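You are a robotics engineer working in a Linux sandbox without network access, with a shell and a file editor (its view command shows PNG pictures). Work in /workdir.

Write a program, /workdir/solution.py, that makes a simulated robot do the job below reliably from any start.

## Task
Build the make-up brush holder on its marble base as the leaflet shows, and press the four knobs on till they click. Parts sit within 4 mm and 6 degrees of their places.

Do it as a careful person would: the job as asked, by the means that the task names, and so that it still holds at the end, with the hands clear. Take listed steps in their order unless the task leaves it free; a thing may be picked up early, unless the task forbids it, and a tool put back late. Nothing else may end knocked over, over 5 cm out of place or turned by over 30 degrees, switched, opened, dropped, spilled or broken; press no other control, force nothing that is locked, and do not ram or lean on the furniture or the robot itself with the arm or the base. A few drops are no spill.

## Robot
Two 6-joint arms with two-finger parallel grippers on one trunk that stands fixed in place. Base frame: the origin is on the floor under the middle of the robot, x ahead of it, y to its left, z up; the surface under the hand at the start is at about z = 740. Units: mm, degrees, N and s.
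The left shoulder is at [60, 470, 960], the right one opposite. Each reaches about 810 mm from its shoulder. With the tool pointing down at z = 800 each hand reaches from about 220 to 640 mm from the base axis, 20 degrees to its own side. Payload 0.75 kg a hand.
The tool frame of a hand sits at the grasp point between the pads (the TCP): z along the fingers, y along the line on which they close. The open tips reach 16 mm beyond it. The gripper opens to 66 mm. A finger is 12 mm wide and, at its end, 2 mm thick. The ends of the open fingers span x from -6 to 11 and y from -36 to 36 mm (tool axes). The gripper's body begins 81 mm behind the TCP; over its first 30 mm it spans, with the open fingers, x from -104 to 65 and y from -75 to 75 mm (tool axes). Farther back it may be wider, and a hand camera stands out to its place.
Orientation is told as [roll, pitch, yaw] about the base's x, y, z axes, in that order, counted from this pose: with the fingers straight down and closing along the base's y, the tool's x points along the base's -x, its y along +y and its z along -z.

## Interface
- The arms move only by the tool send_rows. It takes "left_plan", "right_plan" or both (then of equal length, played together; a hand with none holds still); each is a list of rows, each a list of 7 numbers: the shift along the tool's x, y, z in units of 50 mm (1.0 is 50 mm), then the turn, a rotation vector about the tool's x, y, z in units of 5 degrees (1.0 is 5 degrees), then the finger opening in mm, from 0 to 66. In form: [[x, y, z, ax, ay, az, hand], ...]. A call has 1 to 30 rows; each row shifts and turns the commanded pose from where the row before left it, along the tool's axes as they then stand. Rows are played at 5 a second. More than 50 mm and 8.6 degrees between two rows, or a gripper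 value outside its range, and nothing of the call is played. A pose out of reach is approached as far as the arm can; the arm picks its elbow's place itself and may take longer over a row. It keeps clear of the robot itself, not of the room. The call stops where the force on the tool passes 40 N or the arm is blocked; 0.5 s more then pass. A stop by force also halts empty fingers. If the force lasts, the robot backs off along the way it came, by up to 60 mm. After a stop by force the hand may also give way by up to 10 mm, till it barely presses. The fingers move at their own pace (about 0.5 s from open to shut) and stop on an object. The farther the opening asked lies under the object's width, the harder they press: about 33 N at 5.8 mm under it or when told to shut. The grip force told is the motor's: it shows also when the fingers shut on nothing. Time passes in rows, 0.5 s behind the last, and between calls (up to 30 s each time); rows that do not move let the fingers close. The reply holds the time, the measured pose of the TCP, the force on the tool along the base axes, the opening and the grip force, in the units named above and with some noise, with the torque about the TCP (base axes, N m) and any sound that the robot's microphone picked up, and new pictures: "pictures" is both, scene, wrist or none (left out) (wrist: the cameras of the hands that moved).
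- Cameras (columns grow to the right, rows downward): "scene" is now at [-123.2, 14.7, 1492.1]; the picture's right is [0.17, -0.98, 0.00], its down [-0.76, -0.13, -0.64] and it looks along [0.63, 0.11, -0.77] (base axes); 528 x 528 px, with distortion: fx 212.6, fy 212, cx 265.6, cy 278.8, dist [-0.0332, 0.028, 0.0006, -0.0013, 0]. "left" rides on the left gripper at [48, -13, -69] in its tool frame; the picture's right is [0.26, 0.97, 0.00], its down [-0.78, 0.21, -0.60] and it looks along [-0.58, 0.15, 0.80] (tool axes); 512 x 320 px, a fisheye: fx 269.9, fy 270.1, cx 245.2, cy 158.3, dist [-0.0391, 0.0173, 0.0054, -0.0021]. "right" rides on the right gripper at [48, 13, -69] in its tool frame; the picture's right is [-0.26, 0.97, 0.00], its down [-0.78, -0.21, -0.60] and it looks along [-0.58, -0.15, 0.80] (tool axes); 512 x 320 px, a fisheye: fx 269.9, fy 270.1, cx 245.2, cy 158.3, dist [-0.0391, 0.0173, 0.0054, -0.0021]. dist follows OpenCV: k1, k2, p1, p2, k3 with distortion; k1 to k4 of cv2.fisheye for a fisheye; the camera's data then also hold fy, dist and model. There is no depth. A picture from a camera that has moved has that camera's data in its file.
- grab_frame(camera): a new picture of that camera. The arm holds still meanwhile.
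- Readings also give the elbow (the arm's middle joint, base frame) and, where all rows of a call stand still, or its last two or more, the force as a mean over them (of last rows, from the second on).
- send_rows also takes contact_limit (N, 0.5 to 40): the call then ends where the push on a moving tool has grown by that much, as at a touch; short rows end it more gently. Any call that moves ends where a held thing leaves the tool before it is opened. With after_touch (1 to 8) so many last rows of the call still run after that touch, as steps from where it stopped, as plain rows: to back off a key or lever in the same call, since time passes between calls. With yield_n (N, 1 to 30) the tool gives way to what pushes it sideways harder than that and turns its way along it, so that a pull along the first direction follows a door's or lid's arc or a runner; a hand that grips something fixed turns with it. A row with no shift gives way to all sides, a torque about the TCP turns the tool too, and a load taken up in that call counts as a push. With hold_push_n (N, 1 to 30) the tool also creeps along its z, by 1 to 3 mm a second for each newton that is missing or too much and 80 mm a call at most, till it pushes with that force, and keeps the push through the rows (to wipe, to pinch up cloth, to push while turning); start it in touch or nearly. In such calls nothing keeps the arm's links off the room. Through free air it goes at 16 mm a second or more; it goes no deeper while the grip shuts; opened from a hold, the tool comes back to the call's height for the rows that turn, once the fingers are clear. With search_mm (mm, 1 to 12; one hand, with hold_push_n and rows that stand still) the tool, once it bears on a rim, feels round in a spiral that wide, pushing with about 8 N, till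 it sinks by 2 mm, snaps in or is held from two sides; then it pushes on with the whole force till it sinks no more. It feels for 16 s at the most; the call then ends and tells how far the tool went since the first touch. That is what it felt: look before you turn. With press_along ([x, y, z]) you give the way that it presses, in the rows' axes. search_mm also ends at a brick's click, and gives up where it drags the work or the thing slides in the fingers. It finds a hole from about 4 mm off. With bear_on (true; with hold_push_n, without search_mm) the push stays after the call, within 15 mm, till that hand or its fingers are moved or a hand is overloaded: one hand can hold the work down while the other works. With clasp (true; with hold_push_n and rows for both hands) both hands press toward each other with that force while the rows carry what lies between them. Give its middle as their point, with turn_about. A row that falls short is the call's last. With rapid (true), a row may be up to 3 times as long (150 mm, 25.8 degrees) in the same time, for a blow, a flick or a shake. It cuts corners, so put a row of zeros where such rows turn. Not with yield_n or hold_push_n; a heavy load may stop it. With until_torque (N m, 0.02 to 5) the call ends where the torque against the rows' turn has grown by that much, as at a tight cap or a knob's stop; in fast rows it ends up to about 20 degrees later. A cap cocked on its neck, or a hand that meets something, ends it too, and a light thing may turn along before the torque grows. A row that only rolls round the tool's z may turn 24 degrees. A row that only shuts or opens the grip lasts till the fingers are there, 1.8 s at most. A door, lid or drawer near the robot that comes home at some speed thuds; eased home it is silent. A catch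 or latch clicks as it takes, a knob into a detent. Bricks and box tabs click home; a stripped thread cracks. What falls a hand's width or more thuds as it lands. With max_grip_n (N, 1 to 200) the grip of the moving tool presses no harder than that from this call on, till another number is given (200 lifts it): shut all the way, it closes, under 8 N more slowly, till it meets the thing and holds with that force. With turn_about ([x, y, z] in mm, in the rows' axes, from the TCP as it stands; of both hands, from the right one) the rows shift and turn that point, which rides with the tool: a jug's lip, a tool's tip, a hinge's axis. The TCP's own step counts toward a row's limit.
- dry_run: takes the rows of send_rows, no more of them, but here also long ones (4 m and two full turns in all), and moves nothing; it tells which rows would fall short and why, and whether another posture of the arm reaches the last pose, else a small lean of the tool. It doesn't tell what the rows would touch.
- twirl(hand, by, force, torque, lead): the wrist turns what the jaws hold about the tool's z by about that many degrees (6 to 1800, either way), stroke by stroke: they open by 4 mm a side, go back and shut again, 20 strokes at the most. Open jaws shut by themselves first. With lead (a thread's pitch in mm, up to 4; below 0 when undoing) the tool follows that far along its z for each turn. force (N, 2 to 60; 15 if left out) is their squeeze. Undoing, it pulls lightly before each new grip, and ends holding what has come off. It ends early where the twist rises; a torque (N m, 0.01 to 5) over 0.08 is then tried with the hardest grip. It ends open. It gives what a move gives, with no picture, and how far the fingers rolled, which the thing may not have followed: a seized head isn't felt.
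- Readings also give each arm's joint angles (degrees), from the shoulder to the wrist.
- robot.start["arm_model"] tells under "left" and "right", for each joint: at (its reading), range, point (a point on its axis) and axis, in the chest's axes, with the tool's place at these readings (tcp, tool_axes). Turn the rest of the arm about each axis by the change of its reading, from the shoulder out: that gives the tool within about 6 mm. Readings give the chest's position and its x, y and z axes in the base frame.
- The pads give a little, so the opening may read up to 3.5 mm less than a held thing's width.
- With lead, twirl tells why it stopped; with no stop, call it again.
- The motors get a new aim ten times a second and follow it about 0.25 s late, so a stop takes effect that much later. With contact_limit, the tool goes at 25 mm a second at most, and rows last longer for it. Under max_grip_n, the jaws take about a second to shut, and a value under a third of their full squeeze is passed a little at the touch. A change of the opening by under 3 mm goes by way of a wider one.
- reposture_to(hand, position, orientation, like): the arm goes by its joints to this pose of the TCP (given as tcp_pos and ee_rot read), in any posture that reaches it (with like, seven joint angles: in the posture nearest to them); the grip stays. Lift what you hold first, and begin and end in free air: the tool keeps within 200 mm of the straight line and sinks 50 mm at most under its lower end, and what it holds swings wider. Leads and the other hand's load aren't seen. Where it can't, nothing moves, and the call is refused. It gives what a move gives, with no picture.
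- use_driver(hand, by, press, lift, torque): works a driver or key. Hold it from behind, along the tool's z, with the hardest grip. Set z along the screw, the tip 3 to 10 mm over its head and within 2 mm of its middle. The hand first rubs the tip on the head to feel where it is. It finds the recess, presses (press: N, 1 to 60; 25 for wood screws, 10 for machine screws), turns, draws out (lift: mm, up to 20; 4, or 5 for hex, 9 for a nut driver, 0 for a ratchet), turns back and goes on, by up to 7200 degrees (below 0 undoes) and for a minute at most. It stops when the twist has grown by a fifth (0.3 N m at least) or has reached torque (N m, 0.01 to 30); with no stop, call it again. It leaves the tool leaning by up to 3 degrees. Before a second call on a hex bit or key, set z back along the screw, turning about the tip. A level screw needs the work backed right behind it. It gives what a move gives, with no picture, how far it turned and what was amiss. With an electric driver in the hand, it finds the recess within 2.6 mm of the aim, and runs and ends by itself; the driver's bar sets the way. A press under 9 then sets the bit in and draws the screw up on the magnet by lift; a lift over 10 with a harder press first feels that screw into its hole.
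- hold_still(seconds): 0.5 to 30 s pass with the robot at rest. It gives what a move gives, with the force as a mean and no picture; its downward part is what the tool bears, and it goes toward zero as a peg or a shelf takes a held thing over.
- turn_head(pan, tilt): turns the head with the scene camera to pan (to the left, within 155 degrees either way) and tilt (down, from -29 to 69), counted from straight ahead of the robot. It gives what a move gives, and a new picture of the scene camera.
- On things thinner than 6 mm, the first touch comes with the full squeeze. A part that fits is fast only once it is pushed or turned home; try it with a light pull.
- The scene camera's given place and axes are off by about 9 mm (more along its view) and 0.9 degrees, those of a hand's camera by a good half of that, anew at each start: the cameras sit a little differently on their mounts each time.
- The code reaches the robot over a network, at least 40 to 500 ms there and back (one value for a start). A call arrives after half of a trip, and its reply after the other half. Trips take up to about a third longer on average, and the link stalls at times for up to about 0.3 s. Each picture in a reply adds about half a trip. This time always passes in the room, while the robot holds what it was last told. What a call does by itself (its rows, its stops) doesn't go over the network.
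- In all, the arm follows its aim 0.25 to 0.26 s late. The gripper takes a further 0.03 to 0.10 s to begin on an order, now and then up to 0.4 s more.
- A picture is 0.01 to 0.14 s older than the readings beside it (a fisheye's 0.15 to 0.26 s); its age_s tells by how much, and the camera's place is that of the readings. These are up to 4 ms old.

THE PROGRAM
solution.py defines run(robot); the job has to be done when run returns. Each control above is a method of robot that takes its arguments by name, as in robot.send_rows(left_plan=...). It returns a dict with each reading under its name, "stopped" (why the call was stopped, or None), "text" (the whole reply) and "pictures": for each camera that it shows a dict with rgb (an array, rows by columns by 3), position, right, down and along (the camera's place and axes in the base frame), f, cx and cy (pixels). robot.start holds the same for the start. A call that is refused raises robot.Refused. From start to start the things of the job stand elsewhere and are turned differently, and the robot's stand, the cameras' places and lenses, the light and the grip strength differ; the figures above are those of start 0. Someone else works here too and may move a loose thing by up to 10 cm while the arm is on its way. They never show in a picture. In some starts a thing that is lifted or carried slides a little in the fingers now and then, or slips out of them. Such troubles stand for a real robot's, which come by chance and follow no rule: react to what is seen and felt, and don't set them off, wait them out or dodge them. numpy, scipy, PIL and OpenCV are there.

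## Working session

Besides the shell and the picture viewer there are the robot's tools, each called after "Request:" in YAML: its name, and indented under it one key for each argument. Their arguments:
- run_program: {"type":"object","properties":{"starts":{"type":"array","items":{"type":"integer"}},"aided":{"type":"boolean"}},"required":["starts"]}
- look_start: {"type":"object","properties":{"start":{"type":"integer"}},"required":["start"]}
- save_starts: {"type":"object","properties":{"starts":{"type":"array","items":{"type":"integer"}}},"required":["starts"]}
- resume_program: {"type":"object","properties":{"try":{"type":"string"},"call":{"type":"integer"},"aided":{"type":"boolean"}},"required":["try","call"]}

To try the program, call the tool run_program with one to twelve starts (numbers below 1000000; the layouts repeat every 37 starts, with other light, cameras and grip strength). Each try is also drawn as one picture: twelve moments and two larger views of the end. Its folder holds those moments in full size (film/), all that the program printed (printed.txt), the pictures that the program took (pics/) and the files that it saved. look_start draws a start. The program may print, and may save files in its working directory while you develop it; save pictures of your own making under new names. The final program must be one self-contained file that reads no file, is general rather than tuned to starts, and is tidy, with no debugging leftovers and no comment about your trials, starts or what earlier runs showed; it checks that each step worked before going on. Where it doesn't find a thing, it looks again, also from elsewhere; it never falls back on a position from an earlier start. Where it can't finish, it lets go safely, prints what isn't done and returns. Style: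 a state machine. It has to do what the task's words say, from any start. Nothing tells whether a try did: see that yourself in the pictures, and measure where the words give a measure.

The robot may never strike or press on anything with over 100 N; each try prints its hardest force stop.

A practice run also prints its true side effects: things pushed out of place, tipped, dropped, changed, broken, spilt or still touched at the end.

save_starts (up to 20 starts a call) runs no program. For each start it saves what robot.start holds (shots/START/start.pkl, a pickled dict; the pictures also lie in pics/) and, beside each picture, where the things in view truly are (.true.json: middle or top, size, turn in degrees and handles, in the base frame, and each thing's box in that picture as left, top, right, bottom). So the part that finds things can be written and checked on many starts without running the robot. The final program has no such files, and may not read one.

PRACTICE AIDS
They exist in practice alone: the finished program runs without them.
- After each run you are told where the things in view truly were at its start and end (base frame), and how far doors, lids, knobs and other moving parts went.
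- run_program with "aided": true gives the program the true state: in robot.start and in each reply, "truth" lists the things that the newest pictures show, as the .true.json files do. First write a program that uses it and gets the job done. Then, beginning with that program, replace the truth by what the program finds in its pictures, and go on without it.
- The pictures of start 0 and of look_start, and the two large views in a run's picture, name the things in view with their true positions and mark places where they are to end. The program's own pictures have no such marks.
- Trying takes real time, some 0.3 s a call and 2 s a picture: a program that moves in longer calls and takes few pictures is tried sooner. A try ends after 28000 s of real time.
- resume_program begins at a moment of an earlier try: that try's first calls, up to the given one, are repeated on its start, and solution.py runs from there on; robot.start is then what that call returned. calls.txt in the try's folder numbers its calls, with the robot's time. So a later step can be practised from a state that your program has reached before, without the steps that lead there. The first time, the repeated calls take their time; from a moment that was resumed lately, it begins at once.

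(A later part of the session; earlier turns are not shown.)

```bash
cd /workdir; ls -la . src dev tmp | head -120; wc -l src/*.py tmp/e8.py tmp/dbg.py
```

```text
.:
total 100
drwxr-xr-x  9 agent agent  4096 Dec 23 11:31 .
drwxr-xr-x 22 root  root   4096 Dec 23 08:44 ..
drwxr-xr-x  2 agent agent  4096 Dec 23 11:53 dev
drwxr-xr-x  2 agent agent  4096 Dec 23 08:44 pics
drwxr-xr-x 40 agent agent  4096 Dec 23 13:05 runs
drwxr-xr-x 22 agent agent  4096 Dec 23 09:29 shots
-rw-r--r--  1 agent agent 64086 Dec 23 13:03 solution.py
drwxr-xr-x  2 agent agent  4096 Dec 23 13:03 src
drwxr-xr-x  3 agent agent  4096 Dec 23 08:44 start0
drwxr-xr-x  2 agent agent  4096 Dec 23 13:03 tmp

dev:
total 108
drwxr-xr-x 2 agent agent  4096 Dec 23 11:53 .
drwxr-xr-x 9 agent agent  4096 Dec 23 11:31 ..
-rw-r--r-- 1 agent agent   283 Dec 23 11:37 build.py
-rw-r--r-- 1 agent agent 53075 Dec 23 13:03 core.py
-rw-r--r-- 1 agent agent  2260 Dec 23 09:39 ef.py
-rw-r--r-- 1 agent agent  3923 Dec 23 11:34 fing.py
-rw-r--r-- 1 agent agent  1226 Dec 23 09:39 kin.py
-rw-r--r-- 1 agent agent  1525 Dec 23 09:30 lib0.py
-rw-r--r-- 1 agent agent  4766 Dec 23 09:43 lib1.py
-rw-r--r-- 1 agent agent   678 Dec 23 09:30 mont.py
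-rw-r--r-- 1 agent agent  1339 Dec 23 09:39 plot.py
-rw-r--r-- 1 agent agent  1787 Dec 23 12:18 tw.py
-rw-r--r-- 1 agent agent  2059 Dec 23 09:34 v0.py
-rw-r--r-- 1 agent agent   387 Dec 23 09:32 view.py

src:
total 76
drwxr-xr-x 2 agent agent  4096 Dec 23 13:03 .
drwxr-xr-x 9 agent agent  4096 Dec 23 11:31 ..
-rw-r--r-- 1 agent agent  4186 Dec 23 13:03 a_geom.py
-rw-r--r-- 1 agent agent  9984 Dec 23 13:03 b_shapes.py
-rw-r--r-- 1 agent agent 17026 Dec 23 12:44 c_filter.py
-rw-r--r-- 1 agent agent  7535 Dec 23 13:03 d_hand.py
-rw-r--r-- 1 agent agent  7399 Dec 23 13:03 e_plan.py
-rw-r--r-- 1 agent agent  4423 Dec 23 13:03 f_parts.py
-rw-r--r-- 1 agent agent  2522 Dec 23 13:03 g_fit.py

tmp:
total 52980
drwxr-xr-x 2 agent agent     4096 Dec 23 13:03 .
drwxr-xr-x 9 agent agent     4096 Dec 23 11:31 ..
-rw-r--r-- 1 agent agent  2568284 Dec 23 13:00 a.png
-rw-r--r-- 1 agent agent  2957991 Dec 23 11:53 b.png
-rw-r--r-- 1 agent agent 39863781 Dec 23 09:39 basefits.pkl
-rw-r--r-- 1 agent agent  3138935 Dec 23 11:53 c.png
-rw-r--r-- 1 agent agent  5602285 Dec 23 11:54 cal.pkl
-rw-r--r-- 1 agent agent     4417 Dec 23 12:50 common.py
-rw-r--r-- 1 agent agent     3800 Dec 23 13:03 dbg.py
-rw-r--r-- 1 agent agent     1227 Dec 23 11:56 e1.py
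-rw-r--r-- 1 agent agent     1323 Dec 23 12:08 e2.py
-rw-r--r-- 1 agent agent     3686 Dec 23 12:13 e3.py
-rw-r--r-- 1 agent agent     6512 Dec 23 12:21 e4.py
-rw-r--r-- 1 agent agent     1615 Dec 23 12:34 e5.py
-rw-r--r-- 1 agent agent     1307 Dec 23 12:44 e6.py
-rw-r--r-- 1 agent agent     4050 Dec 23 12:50 e7.py
-rw-r--r-- 1 agent agent     7207 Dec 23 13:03 e8.py
-rw-r--r-- 1 agent agent     2482 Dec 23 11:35 fing.pkl
-rw-r--r-- 1 agent agent      838 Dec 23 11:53 t1.py
-rw-r--r-- 1 agent agent      630 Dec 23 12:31 t10.py
-rw-r--r-- 1 agent agent     1328 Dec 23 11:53 t2.py
-rw-r--r-- 1 agent agent      884 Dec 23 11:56 t3.py
-rw-r--r-- 1 agent agent      783 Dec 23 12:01 t4.py
-rw-r--r-- 1 agent agent      968 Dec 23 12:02 t5.py
-rw-r--r-- 1 agent agent      595 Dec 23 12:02 t6.py
-rw-r--r-- 1 agent agent      885 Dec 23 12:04 t7.py
-rw-r--r-- 1 agent agent      619 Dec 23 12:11 t8.py
-rw-r--r-- 1 agent agent     3624 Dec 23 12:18 t9.py
  151 src/a_geom.py
  218 src/b_shapes.py
  348 src/c_filter.py
  170 src/d_hand.py
  160 src/e_plan.py
   93 src/f_parts.py
   60 src/g_fit.py
  130 tmp/e8.py
   80 tmp/dbg.py
 1410 total
```

```bash
cd /workdir; cat src/a_geom.py src/b_shapes.py src/c_filter.py
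```

```text
"""Builds the make-up brush holder: dividers, posts, panes, frame and knobs on the marble base."""
import heapq
import itertools

import cv2
import numpy as np
from scipy.spatial.transform import Rotation

# ---------------------------------------------------------------- geometry

TABLE_Z = 740.0
DOWN = np.diag([-1.0, 1.0, -1.0])
UP = np.array([0.0, 0.0, 1.0])
RAD = np.pi / 180


def turn(vec):
    """Rotation matrix of a rotation vector in degrees."""
    return cv2.Rodrigues(np.asarray(vec, float) * RAD)[0]


def turn_of(R):
    """Rotation vector, in degrees, of a rotation matrix."""
    return Rotation.from_matrix(R).as_rotvec(degrees=True)


def frame(pos=(0, 0, 0), R=None, yaw=0.0):
    T = np.eye(4)
    T[:3, :3] = turn([0, 0, yaw]) if R is None else R
    T[:3, 3] = pos
    return T


def inverse(T):
    return frame(-T[:3, :3].T @ T[:3, 3], T[:3, :3].T)


def apply(T, points):
    return np.asarray(points, float) @ T[:3, :3].T + T[:3, 3]


def twist(v):
    return frame(v[:3], turn(v[3:6]))


def twist_of(T):
    return np.r_[T[:3, 3], turn_of(T[:3, :3])]


def shifted(T, d):
    return frame(T[:3, 3] + d, T[:3, :3])


def about(point, vec):
    """A turn about a point."""
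    return frame(point, turn(vec)) @ frame(-np.asarray(point, float))


def raised(height):
    return frame((0, 0, height))


def gap(A, B):
    """Shift and turn, along the world's axes, that take pose A to pose B."""
    return np.r_[B[:3, 3] - A[:3, 3], turn_of(B[:3, :3] @ A[:3, :3].T)]


def nudged(T, v):
    return frame(T[:3, 3] + v[:3], turn(v[3:6]) @ T[:3, :3])


def adjoint(T):
    """Maps a small twist in the frame T (mm, degrees) to the outer frame."""
    R, A = T[:3, :3], np.zeros((6, 6))
    A[:3, :3] = A[3:, 3:] = R
    A[:3, 3:] = np.cross(T[:3, 3], R.T).T * RAD
    return A


def norm(v):
    return float(np.linalg.norm(v))


def unit(v):
    v = np.asarray(v, float)
    return v / (np.linalg.norm(v, axis=-1, keepdims=True) + 1e-12)


def wrap(angle, period=360.0):
    return (angle + period / 2) % period - period / 2


def yaw_of(T):
    return np.degrees(np.arctan2(T[1, 0] - T[0, 1], T[0, 0] + T[1, 1]))


def lean_of(T):
    return np.degrees(np.arccos(np.clip(T[2, 2], -1, 1)))


def bearing(v):
    return np.degrees(np.arctan2(v[1], v[0]))


def hand_axes(heading, tilt=0.0):
    """Tool pointing down, its camera looking along heading, the fingers tilted that way."""
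    return turn([0, 0, heading]) @ turn([0, -tilt, 0]) @ DOWN


def read_pose(reply, side):
    R = Rotation.from_euler("xyz", reply[side + "_ee_rot"], degrees=True).as_matrix()
    return frame(reply[side + "_tcp_pos"], R @ DOWN)


def camera_pose(pic):
    u, _, v = np.linalg.svd(np.c_[pic["right"], pic["down"], pic["along"]])
    return frame(pic["position"], u @ v)


def project(pic, P):
    """Pixels of points given in the camera's frame."""
    k = pic["dist"]
    if pic["model"] == "fisheye":
        r = np.hypot(P[..., 0], P[..., 1]) + 1e-9
        t = np.minimum(np.arctan2(r, P[..., 2]), 1.6)
        s = t * t
        d = t * (1 + s * (k[0] + s * (k[1] + s * (k[2] + s * k[3])))) / r
        x, y = d * P[..., 0], d * P[..., 1]
    else:
        z = np.maximum(P[..., 2], 1e-3)
        a, b = P[..., 0] / z, P[..., 1] / z
        s = np.minimum(a * a + b * b, 4.0)
        d = 1 + s * (k[0] + s * (k[1] + s * k[4]))
        x = a * d + 2 * k[2] * a * b + k[3] * (s + 2 * a * a)
        y = b * d + 2 * k[3] * a * b + k[2] * (s + 2 * b * b)
    return np.stack([pic["f"] * x + pic["cx"], pic["fy"] * y + pic["cy"]], -1)


def rays(pic, uv):
    """Unit rays, in the camera's frame, through pixels."""
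    K = np.array([[pic["f"], 0, pic["cx"]], [0, pic["fy"], pic["cy"]], [0, 0, 1.0]])
    uv = np.asarray(uv, float).reshape(-1, 1, 2)
    undo = cv2.fisheye.undistortPoints if pic["model"] == "fisheye" else cv2.undistortPoints
    xy = undo(uv, K, np.asarray(pic["dist"], float)).reshape(-1, 2)
    return unit(np.c_[xy, np.ones(len(xy))])


def sample(image, uv, nearest=False, border=0):
    uv = uv.astype(np.float32)
    mode = cv2.INTER_NEAREST if nearest else cv2.INTER_LINEAR
    return cv2.remap(image, uv[..., 0], uv[..., 1], mode, borderValue=border)


# ---------------------------------------------------------------- shapes of the parts

# How the logarithm of (red, green, blue) changes on stepping off a material.
OFF_GOLD = (0.0, -0.7, 0.7)
OFF_PINK = (-0.5, 1.0, -0.5)
OFF_TEAL = (0.8, -0.8, 0.0)
OFF_WHITE = (0.3, -0.25, -0.35)
OFF_GREY = (0.9, 0.0, -0.9)
OFF_BLACK = (0.6, 0.3, 0.0)
DARKER = (-0.33, -0.33, -0.33)
ANY = (0.0, 0.0, 0.0)

BASE_HALF, BASE_HEIGHT = 60.0, 17.0
PITCH, SOCKET_HALF, SOCKET_DEPTH = 44.0, 8.2, 12.0
GROOVE_HALF, GROOVE_WIDTH, GROOVE_DEPTH = 38.9, 3.8, 8.0
POST_HALF, POST_BODY, POST_HEIGHT, PIN_RADIUS = 7.85, 95.0, 112.0, 2.9
PLATE_HALF = 1.5
PANE_SIZE, DIVIDER_SIZE = (79.0, 83.0), (77.0, 80.0)
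FRAME_HALF, FRAME_INNER, FRAME_HEIGHT, HOLE_RADIUS = 54.0, 37.0, 6.0, 3.4
KNOB_RADIUS, KNOB_HEIGHT = 8.8, 17.7


class Shape:
    """Edge points of a part, with the boxes that hide what lies behind it."""

    def __init__(self, colour):
        self.colour = colour
        self.rows = np.zeros((0, 20))  # point, tangent, two face normals, two contrasts, share, step
        self.boxes = []
        self.profile = None

    def edge(self, a, b, n1, n2, crease=ANY, rim=None, step=3.0, margin=1.0, worth=None):
        """A straight edge between two faces; crease is the contrast from the first to the second."""
        a, b = np.array(a, float), np.array(b, float)
        length = norm(b - a)
        count = max(1, int((length - 2 * margin) / step) + 1)
        along = np.linspace(margin, length - margin, count) if count > 1 else np.array([length / 2])
        worth = min(count, 1 + length / 30) if worth is None else worth
        rest = np.r_[unit(b - a), n1, n2, self.colour if rim is None else rim, crease, worth / count, step]
        points = a + np.outer(along, unit(b - a))
        self.rows = np.r_[self.rows, np.c_[points, np.tile(rest, (count, 1))]]

    def loop(self, corners, z, facing=1, trim=1.0, **options):
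        """The edges round a level face; corners run anticlockwise round the solid."""
        for a, b in zip(corners, np.roll(corners, -1, 0)):
            out = unit([b[1] - a[1], a[0] - b[0], 0])
            self.edge((*a, z), (*b, z), (0, 0, facing), out, margin=trim, **options)

    def ring(self, centre, radius, z, facing=1, hole=False, count=12, **options):
        angles = np.arange(count) * 2 * np.pi / count * (-1 if hole else 1)
        corners = np.c_[np.cos(angles), np.sin(angles)] * radius / np.cos(np.pi / count) + centre
        self.loop(corners, z, facing, worth=3 / count, step=9.0, trim=0.0, **options)

    def box(self, low, high):
        self.boxes.append((low, high))

    def cloud(self):
        """A few points that span the part."""
        return self.rows[::1 + len(self.rows) // 90, :3]

    def seen_from(self, eye):
        """Rows of point, tangent, outward direction, contrast, share, step and a mark for rims."""
        r = self.rows
        view = eye - r[:, :3]
        first, second = (view * r[:, 6:9]).sum(1) > 0, (view * r[:, 9:12]).sum(1) > 0
        rim = (first ^ second)[:, None]
        out = np.where(rim, r[:, 6:9] + r[:, 9:12], r[:, 9:12] - r[:, 6:9])
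        rows = np.c_[r[:, :6], out, np.where(rim, r[:, 12:15], r[:, 15:18]), r[:, 18:20], rim][first | second]
        return rows if self.profile is None else np.r_[rows, self.round_rim(eye)]

    def round_rim(self, eye):
        """The outline of the turned portion, whose profile holds radius, height and slope."""
        radius, z, slope = self.profile.T
        out_r, out_z = np.cos(slope * RAD), np.sin(slope * RAD)
        c = (out_r * radius + out_z * (z - eye[2])) / (out_r * norm(eye[:2]) + 1e-9)
        keep = np.tile(abs(c) < 1, 2)
        swing = np.arccos(np.clip(c, -1, 1))
        phi = np.arctan2(eye[1], eye[0]) + np.r_[swing, -swing]
        radial = np.c_[np.cos(phi), np.sin(phi)]
        points = np.c_[radial * np.tile(radius, 2)[:, None], np.tile(z, 2)]
        normal = np.c_[radial * np.tile(out_r, 2)[:, None], np.tile(out_z, 2)]
        rest = np.tile(np.r_[self.colour, 0.3, 1.5, 1.0], (len(phi), 1))
        return np.c_[points, unit(np.cross(normal, eye - points)), normal, rest][keep]


def rectangle(half_x, half_y, centre=(0, 0)):
    return np.array([(-half_x, -half_y), (half_x, -half_y), (half_x, half_y), (-half_x, half_y)]) + centre


CORNERS = rectangle(PITCH, PITCH)


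def base_shape():
    """Origin in the middle of the top face."""
    s = Shape(OFF_GREY)
    s.loop(rectangle(BASE_HALF, BASE_HALF), 0, trim=6.0, step=4.0, crease=DARKER)
    for corner in CORNERS:
        s.loop(rectangle(SOCKET_HALF, SOCKET_HALF, corner)[::-1], 0, crease=DARKER, rim=DARKER, step=2.5)
    w, n = GROOVE_WIDTH / 2, GROOVE_HALF
    arm = np.array([(w, -w, 0), (n, -w, 0), (n, w, 0)])
    cross = np.concatenate([arm @ turn([0, 0, 90 * k]).T for k in range(4)])[::-1, :2]
    s.loop(cross, 0, crease=DARKER, rim=DARKER, trim=1.5)
    s.box((-BASE_HALF + 1, -BASE_HALF + 1, -BASE_HEIGHT), (BASE_HALF - 1, BASE_HALF - 1, 0))
    return s


def plate_shape(size, colour, slot=None):
    """Origin in the middle of the lower edge, x along it; slot gives the heights of the cut."""
    s = Shape(colour)
    w, h, t = size[0] / 2, size[1], PLATE_HALF
    spans = [(-w, w)] if slot is None else [(-w, -4.0), (4.0, w)]
    for y in (-1, 1):
        for x in (-1, 1):
            s.edge((x * w, y * t, 0), (x * w, y * t, h), (0, y, 0), (x, 0, 0), margin=2.5)
            if slot:
                s.edge((x * 1.9, y * t, slot[0]), (x * 1.9, y * t, slot[1]), (0, y, 0), (-x, 0, 0), margin=5.0)
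        for a, b in spans:
            s.edge((a, y * t, h), (b, y * t, h), (0, y, 0), (0, 0, 1), margin=2.5)
            s.edge((a, y * t, 0), (b, y * t, 0), (0, y, 0), (0, 0, -1), margin=2.5)
    for x in (-1, 1):
        s.edge((x * w, -t, h), (x * w, t, h), (x, 0, 0), (0, 0, 1), worth=0.5)
    if slot is None:
        s.box((-w, -t, 0), (w, t, h))
    else:
        s.box((-w, -t, 0), (-1.9, t, h))
        s.box((1.9, -t, 0), (w, t, h))
        s.box((-3, -t, slot[1] % h), (3, t, slot[0] or h))
    return s


def post_shape():
    """Origin in the middle of the foot."""
    s = Shape(OFF_GOLD)
    a, g, top = POST_HALF, 2.0, POST_BODY
    for k in range(4):
        R = turn([0, 0, 90 * k])
        x, y = R[:, 0], R[:, 1]
        s.edge(a * (x + y), a * (x + y) + top * UP, x, y, margin=3.0)
        for side in (-1, 1):
            lip = a * x + side * g * y
            s.edge(lip, lip + top * UP, x, -side * y, crease=DARKER, rim=DARKER, margin=4.0, step=4.0, worth=2)
            for z, facing in ((0, -UP), (top, UP)):
                s.edge(lip + z * UP, a * (x + side * y) + z * UP, x, facing, step=1.5, margin=1.4, worth=0.7)
    s.profile = np.array([(PIN_RADIUS, top + z, 0) for z in (2, 4, 6, 8, 10, 12)])
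    s.ring((0, 0), 1.6, POST_HEIGHT - 0.3, count=6)
    s.box((-a, -a, 0), (a, a, top))
    s.box((-2, -2, top), (2, 2, POST_HEIGHT))
    return s


def frame_shape():
    """Origin in the middle of the underside."""
    s = Shape(OFF_GOLD)
    a, b, h = FRAME_HALF, FRAME_INNER, FRAME_HEIGHT
    for z, facing in ((h, 1), (0, -1)):
        s.loop(rectangle(a, a), z, facing, trim=6.0, step=4.0)
        s.loop(rectangle(b, b)[::-1], z, facing, trim=4.0, step=4.0)
    for corner in CORNERS:
        s.ring(corner, HOLE_RADIUS, h, hole=True, crease=DARKER, rim=DARKER)
    for low, high in (((-a, -a), (a, -b)), ((-a, b), (a, a)), ((-a, -b), (-b, b)), ((b, -b), (a, b))):
        s.box((*low, 0), (*high, h))
    return s


def knob_shape():
    """Origin in the middle of the foot: a cylinder with a half ball on it."""
    s = Shape(OFF_WHITE)
    r, neck = KNOB_RADIUS, KNOB_HEIGHT - KNOB_RADIUS
    dome = [(r * np.cos(a * RAD), neck + r * np.sin(a * RAD), a) for a in range(3, 90, 6)]
    s.profile = np.array([(r, z, 0) for z in np.linspace(1.5, neck - 1, 4)] + dome)
    for angle in range(0, 360, 20):
        out, along = turn([0, 0, angle])[:, :2].T
        s.edge(r * out - along, r * out + along, out, -UP, worth=0.3)
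    s.box((-6, -6, 0), (6, 6, 15))
    return s


def block_shape(*boxes):
    """An obstacle that is never fitted."""
    s = Shape(ANY)
    s.boxes = list(boxes)
    return s


DECK = block_shape(((-300, -620, 800), (188, 620, 835)))  # the plate that the arms stand on


# One finger: x and z as in the tool's frame, y outward from its tip's inner face.
FINGER_EDGES = (((6.4, 0, 16), (-0.86, 0, 16), (0, -0.5, 1)),
                ((-1.7, 0.25, 13.6), (-23.25, 6.25, -45), (-1, -1, 0.3)),
                ((9.3, 3.1, 14), (17.7, 21.4, -28.2), (1, 1, 0.5)))
FINGER_HULLS = ([(7, 0, 16), (-1, 0, 16), (9, 2.2, 16), (-1, 2.2, 16), (19, 5, -38), (20, 25, -38),
                 (-20, 5, -38), (-20, 25, -38)],
                [(x, y, z) for y in (5, 29) for x, z in ((19, -38), (26, -45), (28, -53), (24, -60), (20, -62),
                                                         (-26, -62), (-20, -38))],
                [(x, y, z) for x in (-26, 20) for y in (6, 32) for z in (-60, -85)])
BODY_HULLS = ([(x, y, z) for x in (-22, 22) for y in (-75, 75) for z in (-81, -110)],
              [(x, y, z) for x in (-30, 30) for y in (-32, 32) for z in (-81, -230)],
              [(x, y, z) for x in (-106, -30) for y in (-26, 26) for z in (-81, -140)],
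              [(x, y, z) for x in (22, 68) for y in (-28, 28) for z in (-58, -100)])


def finger_hulls(width):
    return [(np.array(h) + (0, width / 2, 0)) * (1, side, 1) for h in FINGER_HULLS for side in (-1, 1)]


def fingers_shape(width):
    s = Shape(OFF_BLACK)
    for side in (-1, 1):
        for a, b, out in FINGER_EDGES:
            a, b = ((np.array(p) + (0, width / 2, 0)) * (1, side, 1) for p in (a, b))
            towards = unit(np.array([48, 0, -69]) - (a + b) / 2)
            across = unit(np.cross(b - a, towards))
            across *= np.sign(across @ (np.array(out) * (1, side, 1)))
            s.edge(a, b, 0.2 * across + towards, 0.2 * across - towards, step=2.0, margin=1.8, worth=norm(b - a) / 7)
    return s


# ---------------------------------------------------------------- what is known of the poses

class Belief:
    """A Kalman filter over the arms' errors and the poses of the cameras and the parts."""

    def __init__(self):
        self.cov = np.zeros((0, 0))
        self.members = []

    def join(self, member, size):
        start = len(self.cov)
        self.cov = np.pad(self.cov, (0, size))
        self.members.append(member)
        return slice(start, start + size)

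    def forget(self, slot, sigmas):
        self.cov[slot, :] = self.cov[:, slot] = 0
        self.cov[slot, slot] = np.diag(np.square(np.asarray(sigmas, float)))

    def root(self):
        values, vectors = np.linalg.eigh((self.cov + self.cov.T) / 2)
        keep = values > 1e-9
        return vectors[:, keep] * np.sqrt(values[keep])

    def correct(self, change):
< truncated lines 397-428 >
...  self.local = twist(keep * twist_of(self.local))
        self.belief.cov[self.slot, :] *= keep
        self.belief.cov[:, self.slot] *= keep
        self.loosen(np.sqrt(1 - keep ** 2) * np.asarray(sigmas))

    def join(self, parent):
        """Goes over to another parent, staying where it is."""
        T, A = self.pose(), np.eye(len(self.belief.cov))
        A[self.slot] = adjoint(inverse(T)) @ (self.slope() - (0 if parent is None else parent.slope()))
        self.belief.cov = A @ self.belief.cov @ A.T
        self.parent, self.local = parent, T if parent is None else inverse(parent.pose()) @ T

    def correct(self, change):
        self.local = self.local @ twist(change)

    def pose(self):
        return self.local if self.parent is None else self.parent.pose() @ self.local

    def place(self):
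        return self.pose()[:3, 3]

    def slope(self):
        """How the pose's twist about the world's origin depends on the filter's state."""
        A = np.zeros((6, len(self.belief.cov))) if self.parent is None else self.parent.slope()
        A[:, self.slot] += adjoint(self.pose())
        return A

    def spread(self, other):
        """Standard deviations of this pose relative to another, in this frame."""
        A = adjoint(inverse(self.pose())) @ (self.slope() - other.slope())
        return np.sqrt(np.maximum(np.diag(A @ self.belief.cov @ A.T), 0))

    def pin(self, other, local, sigmas):
        """Takes in that this frame stands at a known pose in another."""
        into, cov = inverse(self.pose()), self.belief.cov
        A = adjoint(into) @ (self.slope() - other.slope())
        gain = cov @ A.T @ np.linalg.inv(A @ cov @ A.T + np.diag(np.square(sigmas)))
        self.belief.correct(gain @ twist_of(into @ other.pose() @ local))
        self.belief.cov = cov - gain @ A @ cov


class Chain:
    """An arm's kinematics; its state holds the joints' offsets and how they give under weight."""

    UPPER, FOREARM, HAND = np.array([59.6, 0.0, 300.0]), 300.0, 199.7
    LOWEST = np.array([-120, -60, 35, -130, 14, -168])
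    HIGHEST = np.array([120, 66, 165, 130, 120, 168])
    ERRORS = [0, 0, 0, 0, 0, 0, 0.02, -0.1, -0.2, -0.2]
    ERROR_SIGMAS = [1.1, 0.9, 0.9, 2.6, 1.8, 2.6, 0.05, 0.12, 0.3, 0.5]

    def __init__(self, belief, shoulder):
        self.belief, self.slot, self.shoulder = belief, belief.join(self, 10), shoulder
        self.local = np.array(self.ERRORS)
        belief.forget(self.slot, self.ERROR_SIGMAS)
        self.q, self.cache = np.zeros(6), (None, None)

    def walk(self, q):
        """The tool's pose, and the joints' points and axes, at angles q."""
        waist = turn([0, 0, q[0]])
        fore = waist @ turn([0, q[1] + q[2], 0])
        rolled = fore @ turn([0, 0, q[3]])
        R = rolled @ turn([0, q[4], 0]) @ turn([0, 0, q[5]])
        elbow = self.shoulder + waist @ turn([0, q[1], 0]) @ self.UPPER
        wrist = elbow + self.FOREARM * fore[:, 2]
        points = np.array([self.shoulder, self.shoulder, elbow, wrist, wrist, wrist])
        axes = np.array([UP, waist[:, 1], waist[:, 1], fore[:, 2], rolled[:, 1], R[:, 2]])
        return frame(wrist + self.HAND * R[:, 2], R), points, axes

    def forward(self, q):
        return self.walk(q)[0]

    def solve(self, T):
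        """The angles that give pose T with the elbow up; a stretched arm if it is too far."""
        x, y, h = T[:3, 3] - self.HAND * T[:3, 2] - self.shoulder
        a, b, r = norm(self.UPPER), self.FOREARM, np.hypot(x, y)
        crook = np.arctan2(self.UPPER[0], self.UPPER[2])
        bend = np.arccos(np.clip((r * r + h * h - a * a - b * b) / (2 * a * b), -1, 1))
        lift = np.arctan2(r, h) - np.arctan2(b * np.sin(bend), a + b * np.cos(bend))
        q = np.degrees([np.arctan2(y, x), lift - crook, bend + crook])
        M = (turn([0, 0, q[0]]) @ turn([0, q[1] + q[2], 0])).T @ T[:3, :3]
        wrist = [np.arctan2(M[1, 2], M[0, 2]), np.arccos(np.clip(M[2, 2], -1, 1)), np.arctan2(M[2, 1], -M[2, 0])]
        return np.r_[q, np.degrees(wrist)]

    def allows(self, q):
        return bool((q > self.LOWEST).all() and (q < self.HIGHEST).all())

    def jacobian(self, q, point):
        _, points, axes = self.walk(q)
        return np.r_[np.cross(axes, point - points).T * RAD, axes.T]

    def loads(self, q):
        """The rough torques of the arm's weight on the four joints that bear it."""
        T, points, axes = self.walk(q)
        arms = np.array([points[2], points[3], apply(T, (-8, 0, -110))]) - points[1:5, None]
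        masses = np.array([(0.55, 0.6, 0.85), (0, 0.6, 0.85), (0, 0, 0.85), (0, 0, 0.85)])
        moment = (arms * masses[..., None]).sum(1)
        return (moment[:, 0] * axes[1:5, 1] - moment[:, 1] * axes[1:5, 0]) * 0.00981

    def error(self, q):
        """True angles less read angles."""
        return self.local[:6] + np.r_[0, self.local[6:] * self.loads(q), 0]

    def correct(self, change):
        self.local = self.local + change

    def pose(self):
        key = self.q.tobytes() + self.local.tobytes()
        if self.cache[0] != key:
            self.cache = key, self.forward(self.q + self.error(self.q))
        return self.cache[1]

    def slope(self):
        J = self.jacobian(self.q + self.error(self.q), np.zeros(3))
        A = np.zeros((6, len(self.belief.cov)))
        A[:, self.slot] = np.c_[J, J[:, 1:5] * self.loads(self.q)]
        return A


def blocked(eye, points, bodies):
    """Tells which points lie behind a part."""
    result = np.zeros(len(points), bool)
    for body in bodies if len(points) else ():
        into = inverse(body.pose())
        origin = apply(into, eye)
        ray = apply(into, points) - origin + 1e-9
        boxes = np.array(body.shape.boxes, float)
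        a, b = (boxes[:, None, 0] + 0.2 - origin) / ray, (boxes[:, None, 1] - 0.2 - origin) / ray
        enter, leave = np.minimum(a, b).max(-1), np.maximum(a, b).min(-1)
        result |= ((enter < leave) & (enter < 1) & (leave > 0)).any(0)
    return result


class View:
    """One picture, and the fit of the parts' edges to it."""

    PIXEL_SIGMA = 0.4

    def __init__(self, pic, camera, bodies, hulls):
        self.pic, self.camera, self.bodies, self.belief = pic, camera, bodies, camera.belief
        self.image = cv2.GaussianBlur(pic["rgb"].astype(np.float32), (0, 0), 0.6)
        self.rng = np.random.default_rng(0)
        self.hidden = np.zeros(self.image.shape[:2], np.uint8)
        for hull in hulls:
            self.cover(hull)
        self.hidden[cv2.blur(pic["rgb"].max(-1), (3, 3)) < 7] = 1
        self.hidden = cv2.dilate(self.hidden, np.ones((7, 7), np.uint8))
        self.support = {}

    def pixels(self, points):
        return project(self.pic, apply(inverse(self.camera.pose()), points))

    def cover(self, hull):
        """Marks the pixels behind a convex piece of a hand."""
        P = apply(inverse(self.camera.pose()), hull)
        cloud = np.concatenate([(P[:, None] * t + P[None] * (1 - t)).reshape(-1, 3) for t in (0.15, 0.3, 0.5, 1)])
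        cloud = cloud[cloud[:, 2] > 0.15 * np.linalg.norm(cloud, axis=1)]
        if len(cloud) > 2:
            flat = cv2.convexHull((cloud[:, :2] / cloud[:, 2:]).astype(np.float32))[:, 0]
            ends = unit(np.c_[flat, np.ones(len(flat))])
            t = np.linspace(0, 1, 6)[None, :, None]
            rim = (ends[:, None] * (1 - t) + np.roll(ends, -1, 0)[:, None] * t).reshape(-1, 3)
            cv2.fillPoly(self.hidden, [np.round(project(self.pic, rim)).astype(np.int32)], 1)

    def edges(self, bodies):
        """The visible edge points of the bodies: pixel, normal, contrast, share, slope and owner."""
        C = self.camera.pose()
        rows = []
        for k, body in enumerate(bodies):
            T = body.pose()
            r = body.shape.seen_from(apply(inverse(T), C[:3, 3]))
            R = T[:3, :3].T
            rows.append(np.c_[apply(T, r[:, :3]), r[:, 3:6] @ R, r[:, 6:9] @ R, r[:, 9:], np.full(len(r), k)])
        r = np.concatenate(rows)
        r = r[unit(r[:, :3] - C[:3, 3]) @ C[:3, 2] > 0.3]
        uv = self.pixels(r[:, :3])
        inside = ((uv > 3) & (uv < np.array(self.hidden.shape[::-1]) - 4)).all(1)
        r, uv = r[inside], uv[inside]
        keep = (self.hidden[uv[:, 1].astype(int), uv[:, 0].astype(int)] == 0) & ~blocked(C[:3, 3], r[:, :3], self.bodies)
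        r, uv = r[keep], uv[keep]
        rate = np.stack([self.pixels(r[:, :3] + 0.05 * e) - uv for e in np.eye(3)], -1) / 0.05
        along = np.einsum("nij,nj->ni", rate, r[:, 3:6])
        normal = unit(np.c_[-along[:, 1], along[:, 0]])
        pull = np.einsum("ni,nij->nj", normal, rate)
        sign = np.where((pull * r[:, 6:9]).sum(1) < 0, -1.0, 1.0)[:, None]
        normal, pull = normal * sign, pull * sign
        spacing = np.linalg.norm(along, axis=1) * r[:, 13]
        share = r[:, 12] * np.clip(spacing / 1.5, 0.1, 1) * self.clearness(uv, normal, spacing, r[:, 14] > 0)
        lever = np.c_[pull, np.cross(r[:, :3], pull) * RAD]
        slope, owner, own = np.zeros((len(r), len(self.belief.cov))), r[:, 15].astype(int), self.camera.slope()
        for k, body in enumerate(bodies):
            slope[owner == k] = lever[owner == k] @ (body.slope() - own)
        keep = share > 0
        return uv[keep], normal[keep], r[keep, 9:12], share[keep], slope[keep], owner[keep]

    @staticmethod
    def clearness(uv, normal, spacing, rim):
        """Less trust for edge points with a parallel edge right beside them."""
        uv, normal = uv.astype(np.float32), normal.astype(np.float32)
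        tangent = np.c_[-normal[:, 1], normal[:, 0]]
        across = abs(normal @ uv.T - (normal * uv).sum(1)[:, None])
        along = abs(tangent @ uv.T - (tangent * uv).sum(1)[:, None])
        near = (across < 2.8) & (along < 0.6 * spacing[None]) & (abs(normal @ normal.T) > 0.9)
        np.fill_diagonal(near, False)
        return np.where(near.any(1), np.where(rim, 0.35, 0.1), 1.0)

    def peaks(self, uv, normal, contrast, reach):
        """Offsets and merits of the strongest steps in colour along each normal."""
        steps = np.arange(-reach - 1.5, reach + 1.51, 0.5)
        line = uv[:, None] + normal[:, None] * steps[None, :, None]
        side = np.c_[-normal[:, 1], normal[:, 0]][:, None]
        profile = sum(sample(self.image, line + side * k) for k in (-1.5, 0, 1.5)) / 3
        change = profile[:, 3:] - profile[:, :-3]
        change = (change[:, 1:] + change[:, :-1]) / 2
        size = np.linalg.norm(change, axis=-1)
        relative = change / (profile[:, 2:-2] + 18)
        plain = np.sqrt(np.square(relative).mean(-1))
        fitting = (relative * contrast[:, None]).sum(-1)
        strength = np.where(fitting > -0.25 * plain, 0.7 * plain + np.maximum(fitting, 0), 0.25 * plain)
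        strength[sample(self.hidden, line[:, 2:-2], True, 1) > 0] = 0
        a, b, c = size[:, :-2], size[:, 1:-1], size[:, 2:]
        merit = np.square(strength[:, 1:-1])
        merit = merit / (merit + 0.09 ** 2) * ((b >= a) & (b > c))
        offset = steps[3:-3] + 0.25 * (a - c) / np.minimum(a - 2 * b + c, -1e-6)
        best = np.argsort(-merit, axis=1)[:, :int(3 + reach / 3)]
        return np.take_along_axis(offset, best, 1), np.take_along_axis(merit, best, 1)

    def settle(self, z, B, base, share, offset, merit, widths):
        """Lets the edges slide into the nearest peaks; gives state, information and matches."""
        for width in widths:
            miss = offset - (B @ z - base)[:, None]
            near = merit * np.exp(-0.5 * np.square(miss / width))
            total = near.sum(1)
            weight = share * total / (total + 0.25) / max(self.PIXEL_SIGMA, 0.6 * width) ** 2
            pull = (near * miss).sum(1) / (total + 1e-9)
            information = np.eye(len(z)) + B.T @ (B * weight[:, None])
            z = z + np.linalg.solve(information, B.T @ (weight * pull) - z)
        return z, information, near.max(1)

    def search(self, B, share, offset, merit, reach):
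        """The state, among many drawn from the prior, whose edges best meet the peaks."""
        scale = np.sqrt(np.square(B).sum(1).mean())
        widths = [w for w in (4.0, 2.6, 1.7, 1.1) if w < 0.5 * scale] + [0.9, 0.9]
        grid = np.arange(-reach, reach + 0.1, 0.5)
        table = (merit[..., None] * np.exp(-0.5 * np.square((offset[..., None] - grid) / widths[0]))).max(1)
        table = ((table - table.mean(1, keepdims=True)) * share[:, None]).astype(np.float32)
        table[:, [0, -1]] = 0
        draws = self.rng.normal(0, 1.3, (int(np.clip(400 * scale, 300, 5000)), B.shape[1]))
        draws[:, 8:] *= 0.4
        draws[0] = 0
        cells = np.clip(((draws @ B.T).astype(np.float32) + reach) * 2 + 0.5, 0, len(grid) - 1).astype(np.int32)
        scores = table[np.arange(len(B)), cells].sum(1) - 0.05 * np.square(draws[:, :8]).sum(1)
        results = []
        for k in [0, *np.argsort(-scores)[:int(np.clip(4 * scale, 6, 24))]]:
            z, _, match = self.settle(draws[k], B, 0.0, share, offset, merit, np.repeat(widths, 2))
            results.append((share @ match - 0.12 * z @ z, z))
        return max(results, key=lambda result: result[0])[1]

    def fit(self, bodies, need=0.4, least=3.0):
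        """Updates the belief from the bodies' edges; False, and no change, if they are not there."""
        saved, root = self.belief.save(), self.belief.root()
        uv, normal, contrast, share, slope, owner = self.edges(bodies)
        self.support.update({body: (0.0, share[owner == k].sum()) for k, body in enumerate(bodies)})
        if share.sum() < least:
            return False
        B = slope @ root
        reach = int(np.clip(3.5 * np.sqrt(np.square(B).sum(1)).max(), 4, 45))
        _, values, modes = np.linalg.svd(B, full_matrices=False)
        modes = modes[:max(1, int((values > 0.05 * np.sqrt(len(B))).sum()))].T
        few = slice(None, None, 1 + len(B) // 700)
        found = self.peaks(uv[few], normal[few], contrast[few], reach)
        z = modes @ self.search((B @ modes)[few], share[few] * few.step, *found, reach)
        self.belief.correct(root @ z)
        for widths in ((1.6, 1.6, 1.2, 1.0), (1.0, 0.8, 0.7, 0.7, 0.7)):
            uv, normal, contrast, share, slope, owner = self.edges(bodies)
            if share.sum() < least:
                self.belief.restore(saved)
                return False
            B = slope @ root
            new, information, match = self.settle(z, B, B @ z, share, *self.peaks(uv, normal, contrast, 4), widths)
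            self.belief.correct(root @ (new - z))
            z = new
        for k, body in enumerate(bodies):
            mine = share[owner == k]
            self.support[body] = mine @ match[owner == k] / (mine.sum() + 1e-9), mine.sum()
        self.surprise = norm(z)
        if share @ match < need * share.sum() or self.surprise > 7.5:
            self.belief.restore(saved)
            return False
        self.belief.cov = root @ np.linalg.solve(information, root.T)
        return True
```

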